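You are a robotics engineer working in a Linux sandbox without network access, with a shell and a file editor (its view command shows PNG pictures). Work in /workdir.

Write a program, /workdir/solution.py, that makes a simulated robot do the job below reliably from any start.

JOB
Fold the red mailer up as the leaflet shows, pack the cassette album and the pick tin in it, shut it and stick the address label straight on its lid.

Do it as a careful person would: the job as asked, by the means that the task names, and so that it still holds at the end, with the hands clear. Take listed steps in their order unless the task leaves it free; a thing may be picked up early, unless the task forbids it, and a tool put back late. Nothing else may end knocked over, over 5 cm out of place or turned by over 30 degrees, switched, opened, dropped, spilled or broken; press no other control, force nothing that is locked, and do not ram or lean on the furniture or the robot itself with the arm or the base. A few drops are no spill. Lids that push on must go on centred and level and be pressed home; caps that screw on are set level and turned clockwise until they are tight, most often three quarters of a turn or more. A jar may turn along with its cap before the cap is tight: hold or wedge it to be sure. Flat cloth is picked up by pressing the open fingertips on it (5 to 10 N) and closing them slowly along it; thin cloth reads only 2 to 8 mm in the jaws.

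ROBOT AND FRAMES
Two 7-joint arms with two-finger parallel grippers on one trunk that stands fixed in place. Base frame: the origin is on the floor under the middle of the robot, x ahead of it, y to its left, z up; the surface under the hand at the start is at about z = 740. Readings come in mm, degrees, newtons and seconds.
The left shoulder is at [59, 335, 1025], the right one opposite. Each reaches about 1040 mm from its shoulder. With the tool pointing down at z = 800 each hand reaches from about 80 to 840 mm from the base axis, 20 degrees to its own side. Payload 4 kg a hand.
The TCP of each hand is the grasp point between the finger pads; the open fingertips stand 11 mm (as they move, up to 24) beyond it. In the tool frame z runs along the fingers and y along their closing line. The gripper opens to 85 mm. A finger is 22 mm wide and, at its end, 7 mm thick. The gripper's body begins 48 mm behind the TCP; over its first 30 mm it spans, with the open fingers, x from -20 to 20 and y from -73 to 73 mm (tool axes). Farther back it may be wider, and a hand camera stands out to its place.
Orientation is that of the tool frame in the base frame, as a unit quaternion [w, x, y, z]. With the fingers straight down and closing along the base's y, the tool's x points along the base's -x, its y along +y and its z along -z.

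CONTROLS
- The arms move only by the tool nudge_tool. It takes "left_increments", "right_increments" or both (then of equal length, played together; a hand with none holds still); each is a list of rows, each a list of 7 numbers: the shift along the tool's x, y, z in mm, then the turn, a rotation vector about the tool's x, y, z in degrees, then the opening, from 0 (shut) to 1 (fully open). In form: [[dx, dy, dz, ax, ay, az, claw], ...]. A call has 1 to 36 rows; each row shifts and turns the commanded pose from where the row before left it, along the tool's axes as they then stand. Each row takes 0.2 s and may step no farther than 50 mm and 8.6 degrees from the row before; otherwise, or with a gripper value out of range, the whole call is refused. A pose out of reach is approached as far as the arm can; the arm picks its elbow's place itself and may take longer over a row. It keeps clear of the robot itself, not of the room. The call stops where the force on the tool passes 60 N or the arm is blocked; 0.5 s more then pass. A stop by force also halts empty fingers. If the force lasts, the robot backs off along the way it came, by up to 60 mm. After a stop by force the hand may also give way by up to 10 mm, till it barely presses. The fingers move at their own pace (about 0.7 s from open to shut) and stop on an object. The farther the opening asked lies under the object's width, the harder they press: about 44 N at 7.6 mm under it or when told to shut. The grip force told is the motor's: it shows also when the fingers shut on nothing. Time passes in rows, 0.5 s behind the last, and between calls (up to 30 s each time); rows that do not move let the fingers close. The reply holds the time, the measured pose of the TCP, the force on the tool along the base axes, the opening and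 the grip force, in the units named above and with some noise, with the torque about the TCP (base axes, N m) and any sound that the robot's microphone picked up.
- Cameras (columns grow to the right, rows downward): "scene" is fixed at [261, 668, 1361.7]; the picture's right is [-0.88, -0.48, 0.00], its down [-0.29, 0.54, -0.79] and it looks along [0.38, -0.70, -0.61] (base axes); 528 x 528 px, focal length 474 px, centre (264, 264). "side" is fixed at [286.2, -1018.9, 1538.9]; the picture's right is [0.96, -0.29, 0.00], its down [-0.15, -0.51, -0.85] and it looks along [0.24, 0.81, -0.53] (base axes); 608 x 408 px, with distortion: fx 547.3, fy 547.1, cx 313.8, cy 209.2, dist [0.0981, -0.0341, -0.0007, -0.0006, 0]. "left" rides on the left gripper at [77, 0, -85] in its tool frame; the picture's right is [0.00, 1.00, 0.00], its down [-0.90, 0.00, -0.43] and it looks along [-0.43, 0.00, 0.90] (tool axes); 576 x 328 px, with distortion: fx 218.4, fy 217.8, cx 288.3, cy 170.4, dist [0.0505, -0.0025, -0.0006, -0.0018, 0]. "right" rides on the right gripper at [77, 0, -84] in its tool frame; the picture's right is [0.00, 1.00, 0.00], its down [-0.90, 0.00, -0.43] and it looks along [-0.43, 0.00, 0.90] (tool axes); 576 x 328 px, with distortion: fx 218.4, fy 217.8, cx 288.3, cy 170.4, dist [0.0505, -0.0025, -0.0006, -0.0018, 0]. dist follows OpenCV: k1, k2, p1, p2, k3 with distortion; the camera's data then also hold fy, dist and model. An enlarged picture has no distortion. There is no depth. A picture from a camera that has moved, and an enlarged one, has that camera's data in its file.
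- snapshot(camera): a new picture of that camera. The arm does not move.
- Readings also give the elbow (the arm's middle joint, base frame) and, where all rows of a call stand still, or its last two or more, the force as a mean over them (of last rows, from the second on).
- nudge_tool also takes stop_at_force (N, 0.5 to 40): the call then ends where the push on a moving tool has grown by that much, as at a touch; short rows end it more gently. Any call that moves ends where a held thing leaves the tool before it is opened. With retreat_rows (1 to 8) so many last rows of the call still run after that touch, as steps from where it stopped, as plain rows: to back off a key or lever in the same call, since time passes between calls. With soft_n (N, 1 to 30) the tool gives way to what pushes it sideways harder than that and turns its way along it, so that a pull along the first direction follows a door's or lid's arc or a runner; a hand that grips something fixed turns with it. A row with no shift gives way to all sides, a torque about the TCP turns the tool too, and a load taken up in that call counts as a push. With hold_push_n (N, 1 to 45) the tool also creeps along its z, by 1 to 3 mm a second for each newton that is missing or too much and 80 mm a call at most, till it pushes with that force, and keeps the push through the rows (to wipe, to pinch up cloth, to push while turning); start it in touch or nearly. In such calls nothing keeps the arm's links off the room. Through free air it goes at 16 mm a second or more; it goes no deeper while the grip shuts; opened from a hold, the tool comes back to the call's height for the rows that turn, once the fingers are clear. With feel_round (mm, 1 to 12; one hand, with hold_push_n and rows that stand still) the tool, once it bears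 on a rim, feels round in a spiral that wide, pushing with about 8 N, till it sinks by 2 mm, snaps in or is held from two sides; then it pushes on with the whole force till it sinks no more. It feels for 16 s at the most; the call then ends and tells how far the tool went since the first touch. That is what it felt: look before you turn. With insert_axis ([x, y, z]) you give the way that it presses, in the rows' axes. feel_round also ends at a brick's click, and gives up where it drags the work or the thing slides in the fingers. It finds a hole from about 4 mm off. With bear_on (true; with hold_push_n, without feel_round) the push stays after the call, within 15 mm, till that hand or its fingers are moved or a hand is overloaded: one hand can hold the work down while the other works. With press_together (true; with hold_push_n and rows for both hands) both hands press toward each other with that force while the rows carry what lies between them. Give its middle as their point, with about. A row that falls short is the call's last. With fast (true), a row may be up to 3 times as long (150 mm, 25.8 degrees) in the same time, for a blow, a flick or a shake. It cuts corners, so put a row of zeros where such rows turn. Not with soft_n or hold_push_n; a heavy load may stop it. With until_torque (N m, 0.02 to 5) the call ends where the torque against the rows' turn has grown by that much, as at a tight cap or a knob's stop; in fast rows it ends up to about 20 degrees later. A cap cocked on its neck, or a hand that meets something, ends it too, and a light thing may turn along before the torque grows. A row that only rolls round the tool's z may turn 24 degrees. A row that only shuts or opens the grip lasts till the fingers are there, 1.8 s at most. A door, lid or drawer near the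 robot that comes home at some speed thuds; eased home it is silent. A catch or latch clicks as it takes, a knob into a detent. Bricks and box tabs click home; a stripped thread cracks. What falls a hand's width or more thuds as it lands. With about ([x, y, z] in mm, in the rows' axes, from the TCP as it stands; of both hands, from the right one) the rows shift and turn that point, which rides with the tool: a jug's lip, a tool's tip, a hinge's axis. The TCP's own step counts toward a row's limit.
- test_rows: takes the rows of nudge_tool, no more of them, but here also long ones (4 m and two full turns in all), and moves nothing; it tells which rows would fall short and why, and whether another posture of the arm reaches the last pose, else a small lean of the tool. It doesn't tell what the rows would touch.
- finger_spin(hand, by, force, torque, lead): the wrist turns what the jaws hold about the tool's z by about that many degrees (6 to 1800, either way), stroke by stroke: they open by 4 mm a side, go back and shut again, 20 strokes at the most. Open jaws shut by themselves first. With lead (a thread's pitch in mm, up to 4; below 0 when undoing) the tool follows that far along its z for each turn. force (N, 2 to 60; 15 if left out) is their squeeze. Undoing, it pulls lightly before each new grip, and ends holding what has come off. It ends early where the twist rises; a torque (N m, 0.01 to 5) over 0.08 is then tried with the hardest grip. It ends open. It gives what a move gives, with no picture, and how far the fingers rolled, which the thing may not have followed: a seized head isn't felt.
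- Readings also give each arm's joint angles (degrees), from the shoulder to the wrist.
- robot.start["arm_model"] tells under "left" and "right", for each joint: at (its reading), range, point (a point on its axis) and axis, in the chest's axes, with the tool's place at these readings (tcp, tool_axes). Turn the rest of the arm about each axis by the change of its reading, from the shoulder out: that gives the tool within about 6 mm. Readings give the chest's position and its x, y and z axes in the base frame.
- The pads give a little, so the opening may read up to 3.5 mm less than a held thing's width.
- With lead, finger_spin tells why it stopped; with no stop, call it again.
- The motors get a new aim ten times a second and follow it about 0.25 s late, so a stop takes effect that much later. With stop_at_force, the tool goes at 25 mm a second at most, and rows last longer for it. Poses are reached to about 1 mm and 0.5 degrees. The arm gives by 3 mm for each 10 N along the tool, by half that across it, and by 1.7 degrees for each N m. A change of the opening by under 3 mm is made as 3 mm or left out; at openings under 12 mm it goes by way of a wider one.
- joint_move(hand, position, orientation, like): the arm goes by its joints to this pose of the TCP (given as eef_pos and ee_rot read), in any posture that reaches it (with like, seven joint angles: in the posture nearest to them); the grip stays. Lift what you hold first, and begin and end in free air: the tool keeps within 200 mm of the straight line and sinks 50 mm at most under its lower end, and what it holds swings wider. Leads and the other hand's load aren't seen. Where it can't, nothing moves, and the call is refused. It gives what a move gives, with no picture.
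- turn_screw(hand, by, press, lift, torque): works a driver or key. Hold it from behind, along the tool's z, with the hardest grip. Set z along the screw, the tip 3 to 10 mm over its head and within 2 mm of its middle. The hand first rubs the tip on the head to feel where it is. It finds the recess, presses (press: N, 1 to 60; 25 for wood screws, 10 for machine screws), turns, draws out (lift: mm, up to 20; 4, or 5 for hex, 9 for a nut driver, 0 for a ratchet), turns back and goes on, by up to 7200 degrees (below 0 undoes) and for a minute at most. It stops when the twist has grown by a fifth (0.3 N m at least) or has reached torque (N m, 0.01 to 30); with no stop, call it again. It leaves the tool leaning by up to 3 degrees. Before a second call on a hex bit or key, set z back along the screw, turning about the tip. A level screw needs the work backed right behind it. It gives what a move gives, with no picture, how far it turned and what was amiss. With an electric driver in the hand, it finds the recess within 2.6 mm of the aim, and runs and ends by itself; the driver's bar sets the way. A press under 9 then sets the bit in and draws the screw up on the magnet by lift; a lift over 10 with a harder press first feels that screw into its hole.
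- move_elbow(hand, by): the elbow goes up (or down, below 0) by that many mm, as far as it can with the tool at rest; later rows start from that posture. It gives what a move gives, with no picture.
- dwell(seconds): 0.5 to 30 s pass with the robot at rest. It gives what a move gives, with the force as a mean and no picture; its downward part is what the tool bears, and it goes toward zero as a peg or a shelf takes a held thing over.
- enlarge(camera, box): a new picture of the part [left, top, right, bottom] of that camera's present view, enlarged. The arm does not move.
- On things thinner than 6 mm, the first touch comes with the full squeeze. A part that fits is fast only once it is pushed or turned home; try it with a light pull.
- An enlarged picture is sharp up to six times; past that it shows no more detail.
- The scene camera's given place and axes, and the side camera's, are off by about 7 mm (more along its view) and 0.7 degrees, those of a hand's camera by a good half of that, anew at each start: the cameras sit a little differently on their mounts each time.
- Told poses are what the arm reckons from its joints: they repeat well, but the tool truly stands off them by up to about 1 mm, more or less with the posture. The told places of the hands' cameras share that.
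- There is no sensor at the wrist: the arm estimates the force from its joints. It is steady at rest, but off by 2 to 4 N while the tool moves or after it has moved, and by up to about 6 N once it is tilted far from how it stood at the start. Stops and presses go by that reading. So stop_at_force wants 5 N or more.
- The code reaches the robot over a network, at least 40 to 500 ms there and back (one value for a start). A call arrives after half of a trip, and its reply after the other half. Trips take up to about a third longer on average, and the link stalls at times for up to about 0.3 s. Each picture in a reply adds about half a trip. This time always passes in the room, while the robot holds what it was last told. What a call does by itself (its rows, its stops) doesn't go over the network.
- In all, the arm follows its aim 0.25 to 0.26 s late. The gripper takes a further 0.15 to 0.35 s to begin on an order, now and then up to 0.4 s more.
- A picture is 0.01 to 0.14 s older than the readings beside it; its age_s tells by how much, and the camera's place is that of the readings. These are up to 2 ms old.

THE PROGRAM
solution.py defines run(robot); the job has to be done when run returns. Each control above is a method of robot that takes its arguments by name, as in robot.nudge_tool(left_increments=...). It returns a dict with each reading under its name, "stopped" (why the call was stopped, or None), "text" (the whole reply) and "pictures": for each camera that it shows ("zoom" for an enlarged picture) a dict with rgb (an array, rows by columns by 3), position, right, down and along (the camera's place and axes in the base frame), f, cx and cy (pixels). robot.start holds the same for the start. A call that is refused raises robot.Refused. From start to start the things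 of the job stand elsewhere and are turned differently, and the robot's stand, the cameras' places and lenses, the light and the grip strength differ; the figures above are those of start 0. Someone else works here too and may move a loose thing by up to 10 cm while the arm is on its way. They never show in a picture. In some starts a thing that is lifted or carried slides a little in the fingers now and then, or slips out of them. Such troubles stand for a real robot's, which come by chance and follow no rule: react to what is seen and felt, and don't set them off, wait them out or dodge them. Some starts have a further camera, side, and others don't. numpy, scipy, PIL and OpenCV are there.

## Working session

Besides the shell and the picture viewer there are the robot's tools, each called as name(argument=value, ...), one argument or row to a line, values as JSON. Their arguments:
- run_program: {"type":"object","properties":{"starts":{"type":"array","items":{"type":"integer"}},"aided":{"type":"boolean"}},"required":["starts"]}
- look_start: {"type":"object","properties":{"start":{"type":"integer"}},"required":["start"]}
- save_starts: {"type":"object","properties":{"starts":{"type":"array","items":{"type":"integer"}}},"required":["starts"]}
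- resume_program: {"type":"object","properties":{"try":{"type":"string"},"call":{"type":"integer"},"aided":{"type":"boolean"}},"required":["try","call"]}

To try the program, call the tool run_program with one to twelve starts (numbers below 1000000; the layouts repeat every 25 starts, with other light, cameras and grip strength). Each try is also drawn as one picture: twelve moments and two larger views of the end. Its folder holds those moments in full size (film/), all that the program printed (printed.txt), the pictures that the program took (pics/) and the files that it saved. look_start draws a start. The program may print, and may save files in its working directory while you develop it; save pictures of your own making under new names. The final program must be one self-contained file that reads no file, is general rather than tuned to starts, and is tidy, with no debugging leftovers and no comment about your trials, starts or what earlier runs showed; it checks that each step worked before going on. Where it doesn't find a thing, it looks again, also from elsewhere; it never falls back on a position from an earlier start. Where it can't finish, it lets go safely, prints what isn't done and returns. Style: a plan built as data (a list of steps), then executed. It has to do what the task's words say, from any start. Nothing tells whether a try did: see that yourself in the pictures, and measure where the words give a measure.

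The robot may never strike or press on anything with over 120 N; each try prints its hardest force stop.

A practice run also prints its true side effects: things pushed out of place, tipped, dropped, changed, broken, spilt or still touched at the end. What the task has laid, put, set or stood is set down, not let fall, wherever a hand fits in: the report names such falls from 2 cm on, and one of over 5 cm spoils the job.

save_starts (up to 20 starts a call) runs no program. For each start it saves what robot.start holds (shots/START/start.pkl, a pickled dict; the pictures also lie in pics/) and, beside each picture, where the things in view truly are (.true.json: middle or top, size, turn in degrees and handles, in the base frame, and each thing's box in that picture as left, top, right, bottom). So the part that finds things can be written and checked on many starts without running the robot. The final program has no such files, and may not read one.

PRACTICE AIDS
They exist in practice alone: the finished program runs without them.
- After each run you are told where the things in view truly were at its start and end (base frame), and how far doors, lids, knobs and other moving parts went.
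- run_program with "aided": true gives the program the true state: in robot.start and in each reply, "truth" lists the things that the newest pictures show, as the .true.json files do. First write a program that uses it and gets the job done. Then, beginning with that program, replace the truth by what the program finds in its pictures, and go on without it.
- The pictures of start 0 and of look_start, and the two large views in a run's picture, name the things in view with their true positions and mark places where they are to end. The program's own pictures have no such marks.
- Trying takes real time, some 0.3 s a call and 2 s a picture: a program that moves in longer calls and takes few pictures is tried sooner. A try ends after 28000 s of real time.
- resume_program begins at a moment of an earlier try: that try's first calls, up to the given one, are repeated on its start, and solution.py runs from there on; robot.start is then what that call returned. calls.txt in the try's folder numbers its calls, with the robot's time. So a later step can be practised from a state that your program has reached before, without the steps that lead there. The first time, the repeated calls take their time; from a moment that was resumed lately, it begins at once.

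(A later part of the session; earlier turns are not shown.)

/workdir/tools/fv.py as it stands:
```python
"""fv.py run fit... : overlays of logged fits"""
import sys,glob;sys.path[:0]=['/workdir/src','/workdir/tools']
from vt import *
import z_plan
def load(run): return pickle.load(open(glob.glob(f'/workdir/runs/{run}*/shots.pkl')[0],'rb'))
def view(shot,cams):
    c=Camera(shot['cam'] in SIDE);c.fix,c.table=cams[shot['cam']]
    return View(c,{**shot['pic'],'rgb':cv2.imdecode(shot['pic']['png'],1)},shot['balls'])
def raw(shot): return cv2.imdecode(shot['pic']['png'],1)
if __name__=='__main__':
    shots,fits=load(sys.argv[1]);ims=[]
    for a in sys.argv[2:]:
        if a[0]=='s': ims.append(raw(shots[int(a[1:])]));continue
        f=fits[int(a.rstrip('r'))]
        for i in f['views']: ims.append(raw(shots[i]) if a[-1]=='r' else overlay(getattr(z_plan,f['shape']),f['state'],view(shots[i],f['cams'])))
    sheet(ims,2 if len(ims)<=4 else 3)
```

resume_program(
  try="070_start8",
  call=102,
  aided=true,
)

```text
start 8: the program ran to its end; ended at 532 s after 90 calls; force stops 0; side effects: order box right side is still touched; order box right inner is still touched; picture: runs/071_start8/film.png
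truly, at the start (base frame, mm): red mailer middle [601.0, 23.0, 741.0], turned -89.0 degrees; cassette album middle [824.0, 297.0, 774.0], turned -81.0 degrees; red mailer inside top [605.0, 23.0, 743.0], turned -89.0 degrees; pick tin middle [722.0, 261.0, 750.0], turned -66.0 degrees; address label middle [732.0, -233.0, 816.0], turned -115.0 degrees; red mailer right inner wall middle [604.0, -148.0, 741.0], turned to 0.0 degrees (shut 90.0, open 0.0); red mailer right front ear middle [525.0, -87.0, 741.0], turned to -0.0 degrees (shut 90.0, open 0.0); red mailer right wall top middle [603.0, -120.0, 741.0], turned to 0.0 degrees (shut 90.0, open 0.0); red mailer right outer wall middle [603.0, -91.0, 741.0], turned to -0.0 degrees (shut 90.0, open 0.0); red mailer right back ear middle [681.0, -85.0, 741.0], turned to 0.0 degrees (shut 90.0, open 0.0); red mailer front wall middle [522.0, 22.0, 741.0], turned to 0.0 degrees (shut 90.0, open 0.0); red mailer left front ear middle [522.0, 130.0, 741.0], turned to -0.0 degrees (shut 90.0, open 0.0); red mailer left inner wall middle [599.0, 194.0, 741.0], turned to 0.0 degrees (shut 90.0, open 0.0); red mailer left wall top middle [599.0, 166.0, 741.0], turned to 0.0 degrees (shut 90.0, open 0.0); red mailer left outer wall middle [600.0, 137.0, 741.0], turned to -0.0 degrees (shut 90.0, open 0.0); label feeder middle [780.0, -256.0, 777.0], turned -115.0 degrees
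truly, at the end (base frame, mm): red mailer middle [497.0, 5.0, 742.0], turned -89.0 degrees; cassette album middle [824.0, 297.0, 774.0], turned -81.0 degrees; red mailer inside top [501.0, 5.0, 743.0], turned -89.0 degrees; pick tin middle [722.0, 261.0, 750.0], turned -66.0 degrees; address label middle [732.0, -233.0, 816.0], turned -115.0 degrees; red mailer right wall top middle [498.0, -80.0, 793.0], turned to 90.1 degrees (shut 90.0, open 0.0); red mailer right inner wall middle [498.0, -77.0, 767.0], turned to 90.4 degrees (shut 90.0, open 0.0); red mailer right outer wall middle [498.0, -84.0, 767.0], turned to 89.5 degrees (shut 90.0, open 0.0); red mailer right front ear middle [467.0, -81.0, 766.0], turned to 89.5 degrees (shut 90.0, open 0.0); red mailer right back ear middle [531.0, -80.0, 768.0], turned to 89.4 degrees (shut 90.0, open 0.0); red mailer right lid wing middle [562.0, -89.0, 846.0], turned to 0.0 degrees (shut 90.0, open 0.0); red mailer front wall middle [442.0, 4.0, 767.0], turned to 89.2 degrees (shut 90.0, open 0.0); red mailer back wall middle [553.0, 6.0, 767.0], turned to 84.3 degrees (shut 90.0, open 0.0); red mailer left lid wing middle [559.0, 101.0, 846.0], turned to 2.4 degrees (shut 90.0, open 0.0); red mailer lid middle [561.0, 6.0, 845.0], turned to 0.1 degrees (shut 90.0, open 0.0); red mailer left inner wall middle [495.0, 86.0, 768.0], turned to 89.4 degrees (shut 90.0, open 0.0)
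truly, parts that move: red mailer right inner wall turns from 90 (shut) to 0 (open) degrees: 0 at the start, 0 to 108.8 on the way, 90.4 at the end; red mailer right front ear turns from 90 (shut) to 0 (open) degrees: -0 at the start, -20.2 to 154.8 on the way, 89.5 at the end; red mailer right wall top turns from 90 (shut) to 0 (open) degrees: 0 at the start, 0 to 93.2 on the way, 90.1 at the end; red mailer right outer wall turns from 90 (shut) to 0 (open) degrees: -0 at the start, -0 to 90.5 on the way, 89.5 at the end; red mailer right back ear turns from 90 (shut) to 0 (open) degrees: 0 at the start, 0 to 171 on the way, 89.4 at the end; red mailer front wall turns from 90 (shut) to 0 (open) degrees: 0 at the start, 0 to 92.6 on the way, 89.2 at the end; red mailer left front ear turns from 90 (shut) to 0 (open) degrees: -0 at the start, -20.2 to 162.6 on the way, 89.4 at the end; red mailer left inner wall turns from 90 (shut) to 0 (open) degrees: 0 at the start, 0 to 108.9 on the way, 89.4 at the end
all done 532s real 408s
```

```bash
cd /workdir; cut -c1-200 runs/071_start8/log.txt | grep -v "fold_ears:1[01].[03] "; python3 tools/fv.py 071 1 2 5
```

```text
103 281s == 4 hold the back wall
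105 287s clamp_back_wall:1067 l[61,71,19] F[0,1,-1] e1 g60.0 T(496,3,1) FW=89 BW=56 RFE=-20  
106 290s clamp_back_wall:1068 l[55,71,17] F[7,1,14] e13 g2.7 T(496,3,1) FW=89 BW=85 LFE=-20  
107 292s clamp_back_wall:1072 r[15,-2,13] F[-1,-2,0] e2 g0.0 T(496,3,1) FW=89 BW=85 LFE=-20  
108 293s clamp_back_wall:1073 r[-36,-40,126] F[0,-2,1] e2 g0.0 T(496,3,1) FW=89 BW=85 LFE=-20  
112 299s   FIT0 clamp_back_wall:1075 MAILER x=497.3(+1.3) y=3.2(+0.2) yaw=0.8(-0.2) FW=88.5(-0.1) BW=85.0(+0.5) L=-0.0(-0.1) m=0.95 n=558 0.2s
113 302s == 5 fold the right ears in
115 306s fold_ears:1094 r[-107,-120,30] F[1,0,1] e3 g0.0 T(496,3,1) BW=84 LFE=-20 RFE=-20  
116 311s fold_ears:1095 r[-31,-58,19] F[3,0,2] e2 g0.0 T(496,3,1) FW=84 BW=84 RFE=155  
118 324s fold_ears:1097 r[-37,-115,18] F[1,0,1] e2 g0.0 T(495,3,1) BW=84 RFE=92  
119 327s fold_ears:1094 r[97,-164,30] F[2,2,2] e2 g0.0 T(495,3,1) BW=84  
120 332s fold_ears:1095 r[36,-57,19] F[-1,2,1] e2 g0.0 T(494,3,1) BW=84 RFE=92 RBE=171  
122 345s fold_ears:1097 r[42,-115,18] F[2,1,1] e3 g0.0 T(495,3,1) BW=84 RFE=92 RBE=102  
123 347s fold_ears:1099 r[22,-169,80] F[2,1,0] e2 g0.0 T(495,3,1) BW=84  
128 354s == 6 square the front wall
130 359s square_front_wall:1108 r[-83,-30,22] F[-2,-2,-1] e2 g0.0 T(495,2,1) FW=83 BW=84 LFE=-20 RFE=92  
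131 362s square_front_wall:1109 r[-62,-31,36] F[-4,-3,1] e2 g0.0 T(496,1,2) FW=93 BW=85 LFE=-20 RFE=92 RBE=102  
132 363s square_front_wall:1110 r[-99,-40,90] F[0,-2,1] e1 g0.0 T(496,1,2) FW=90 BW=84 LFE=-20 RFE=92 RBE=102  
133 364s == 7 fold and lock the right wall
135 371s swing right [-68, 57, -107, 99, 31, 69, 130] 
137 376s fold_side:1154 r[-35,-209,-42] F[1,0,1] e1 g39.5 T(496,2,2) BW=84 LFE=-20  
138 382s fold_side:1155 r[-10,-111,68] F[2,1,1] e1 g39.5 T(495,2,1) BW=84 RFE=92 RBE=102 RO=86 RR=6 RI=5  
139 387s fold_side:1156 r[-10,-77,25] F[0,1,4] e1 g27.0 T(495,2,1) BW=84 RFE=92 RBE=91 RO=89 RR=93 RI=53  
140 390s fold_side:1157 r[-9,-74,6] F[1,-3,4] e1 g32.3 T(495,2,1) FW=89 BW=85 RFE=90 RBE=91 RO=89 RR=93 RI=60  
141 393s fold_side:1159 r[-10,-86,6] F[0,0,3] e1 g9.1 T(495,2,1) FW=89 BW=84 RFE=90 RBE=90 RO=90 RR=71 RI=109  
142 396s fold_side:1161 r[-10,-83,70] F[1,-1,1] e1 g0.0 T(494,2,1) BW=84 RFE=90 RBE=90 RO=90 RR=75 RI=104  
143 398s fold_side:1163 r[-10,-81,53] F[-7,-3,27] e13 g0.0 T(494,2,1) BW=84 RFE=90 RBE=90 RO=90 RR=90 RI=90  ['heard: click, click']
144 401s fold_side:1164 r[-10,-82,58] F[-1,0,0] e1 g0.0 T(494,2,1) BW=84 RFE=89 RBE=89 RO=89 RR=90 RI=89  
145 403s fold_side:1165 r[-10,-82,103] F[0,0,0] e1 g0.0 T(494,2,1) BW=84 RFE=89 RO=89 RR=90 RI=89  
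149 408s   FIT2 fold_side:1169 MAILER x=495.5(+1.5) y=3.6(+1.6) yaw=0.9(-0.1) FW=89.3(+0.1) BW=84.8(+0.4) L=-0.3(-0.4) m=0.96 n=464 0.1s
150 411s == 8 hold the right wall
152 415s change_hands:1185/hold_wall:1177 r[-11,-85,24] F[0,-1,1] e1 g29.6 T(494,2,1) BW=84 RFE=89 RBE=89 RO=89 RR=90 RI=89  
153 419s change_hands:1185/hold_wall:1178 r[-11,-86,24] F[-3,-5,10] e3 g9.5 T(494,2,1) BW=84 RFE=90 RBE=90 RO=90 RR=90 RI=90  
154 422s change_hands:1187 l[51,70,12] F[-2,0,2] e2 g29.6 T(495,3,1) BW=84 RFE=90 RBE=90 RO=90 RR=90 RI=90  
155 426s change_hands:1189 l[54,182,93] F[0,1,-1] e0 g29.6 T(495,4,1) FW=89 BW=84 RFE=90 RBE=90 RO=90 RR=90 RI=90  
159 433s   FIT3 change_hands:1190 MAILER x=496.3(+0.3) y=4.0(-0.0) yaw=1.1(+0.1) FW=89.9(+0.7) BW=84.0(-0.3) L=0.4(+0.3) m=0.94 n=560 0.1s
160 436s == 9 fold the left ears in
162 439s fold_ears:1094 l[-110,120,29] F[-1,0,-2] e1 g0.0 T(496,4,1) FW=89 BW=84 LFE=-20 RFE=90 RBE=90 RO=90 RR=90 RI=90  
163 444s fold_ears:1095 l[-33,58,19] F[0,1,-3] e0 g0.0 T(496,4,1) FW=89 LFE=163 RFE=90 RBE=90 RO=90 RR=90 RI=90  
165 457s fold_ears:1097 l[-39,115,19] F[-1,-1,-1] e1 g0.0 T(496,4,1) FW=89 LFE=96 RFE=90 RBE=90 RO=90 RR=90 RI=90  
166 459s fold_ears:1094 l[94,164,29] F[-2,2,-3] e1 g0.0 T(496,4,1) FW=89 BW=84 RFE=90 RBE=90 RO=90 RR=90 RI=90  
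167 465s fold_ears:1095 l[34,57,20] F[-1,0,-1] e1 g0.0 T(496,4,1) BW=84 LFE=96 LBE=160 RFE=90 RBE=90 RO=90 RR=90 RI=90  
169 478s fold_ears:1097 l[39,115,19] F[1,2,-1] e1 g0.0 T(496,4,1) LFE=96 LBE=94 RFE=90 RBE=90 RO=90 RR=90 RI=90  
170 479s fold_ears:1099 l[19,169,80] F[-2,-1,-3] e1 g0.0 T(496,4,1) FW=89 BW=84 RFE=90 RBE=90 RO=90 RR=90 RI=90  
175 487s == 10 fold and lock the left wall
177 492s swing left [-15, 12, 6, 103, 139, -73, 20] 
179 497s fold_side:1154 l[-35,210,-41] F[1,0,0] e1 g39.5 T(496,5,1) FW=89 BW=84 RFE=90 RBE=89 RO=90 RR=90 RI=90  
180 504s fold_side:1155 l[-10,111,69] F[0,0,-2] e1 g39.5 T(497,4,1) LFE=96 LBE=94 LO=84 LR=7 LI=6 RFE=90 RBE=90 RO=90 RR=90 RI=90  
181 509s fold_side:1156 l[-10,77,26] F[1,0,0] e2 g26.2 T(497,4,1) LFE=89 LBE=89 LO=88 LR=93 LI=52 RFE=90 RBE=90 RO=90 RR=90 RI=90  
182 511s fold_side:1157 l[-10,74,6] F[-1,-3,1] e1 g33.4 T(497,4,1) FW=89 LFE=89 LBE=90 LO=88 LR=92 LI=61 RFE=90 RBE=90 RO=90 RR=90 RI=90  
183 514s fold_side:1159 l[-9,86,6] F[1,-2,0] e1 g9.1 T(497,5,1) LFE=90 LBE=90 LO=90 LR=71 LI=109 RFE=90 RBE=89 RO=90 RR=90 RI=90  
184 518s fold_side:1161 l[-10,83,70] F[1,-2,-3] e1 g0.0 T(497,5,1) LFE=90 LBE=90 LO=90 LR=75 LI=104 RFE=90 RBE=89 RO=90 RR=90 RI=90  
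185 520s fold_side:1163 l[-10,81,53] F[-7,2,23] e13 g0.0 T(497,5,1) LFE=90 LBE=90 LO=90 LR=91 LI=90 RFE=90 RBE=89 RO=90 RR=90 RI=90  ['heard: click, click']
186 522s fold_side:1164 l[-10,82,58] F[-1,-2,-2] e0 g0.0 T(497,5,1) LFE=89 LBE=89 LO=89 LR=90 LI=89 RFE=90 RBE=89 RO=90 RR=90 RI=90  
187 523s fold_side:1165 l[-10,82,104] F[1,0,-2] e0 g0.0 T(497,5,1) FW=89 LO=89 LR=90 LI=89 RFE=90 RBE=89 RO=90 RR=90 RI=90  
191 530s   FIT5 fold_side:1169 MAILER x=497.8(+0.8) y=3.9(-1.1) yaw=1.0(-0.0) FW=89.2(-0.0) BW=84.3(-0.0) L=0.3(+0.2) m=0.94 n=472 0.2s
192 532s END all done T(497,5,1) FW=89 BW=84 LI=89 RFE=90 RBE=89 RO=90 RR=90 RI=90 cassette[824, 297, 774] y9 t0 tin[722, 261, 750] y24 t0 label[732, -233, 816] y-25 t0
```

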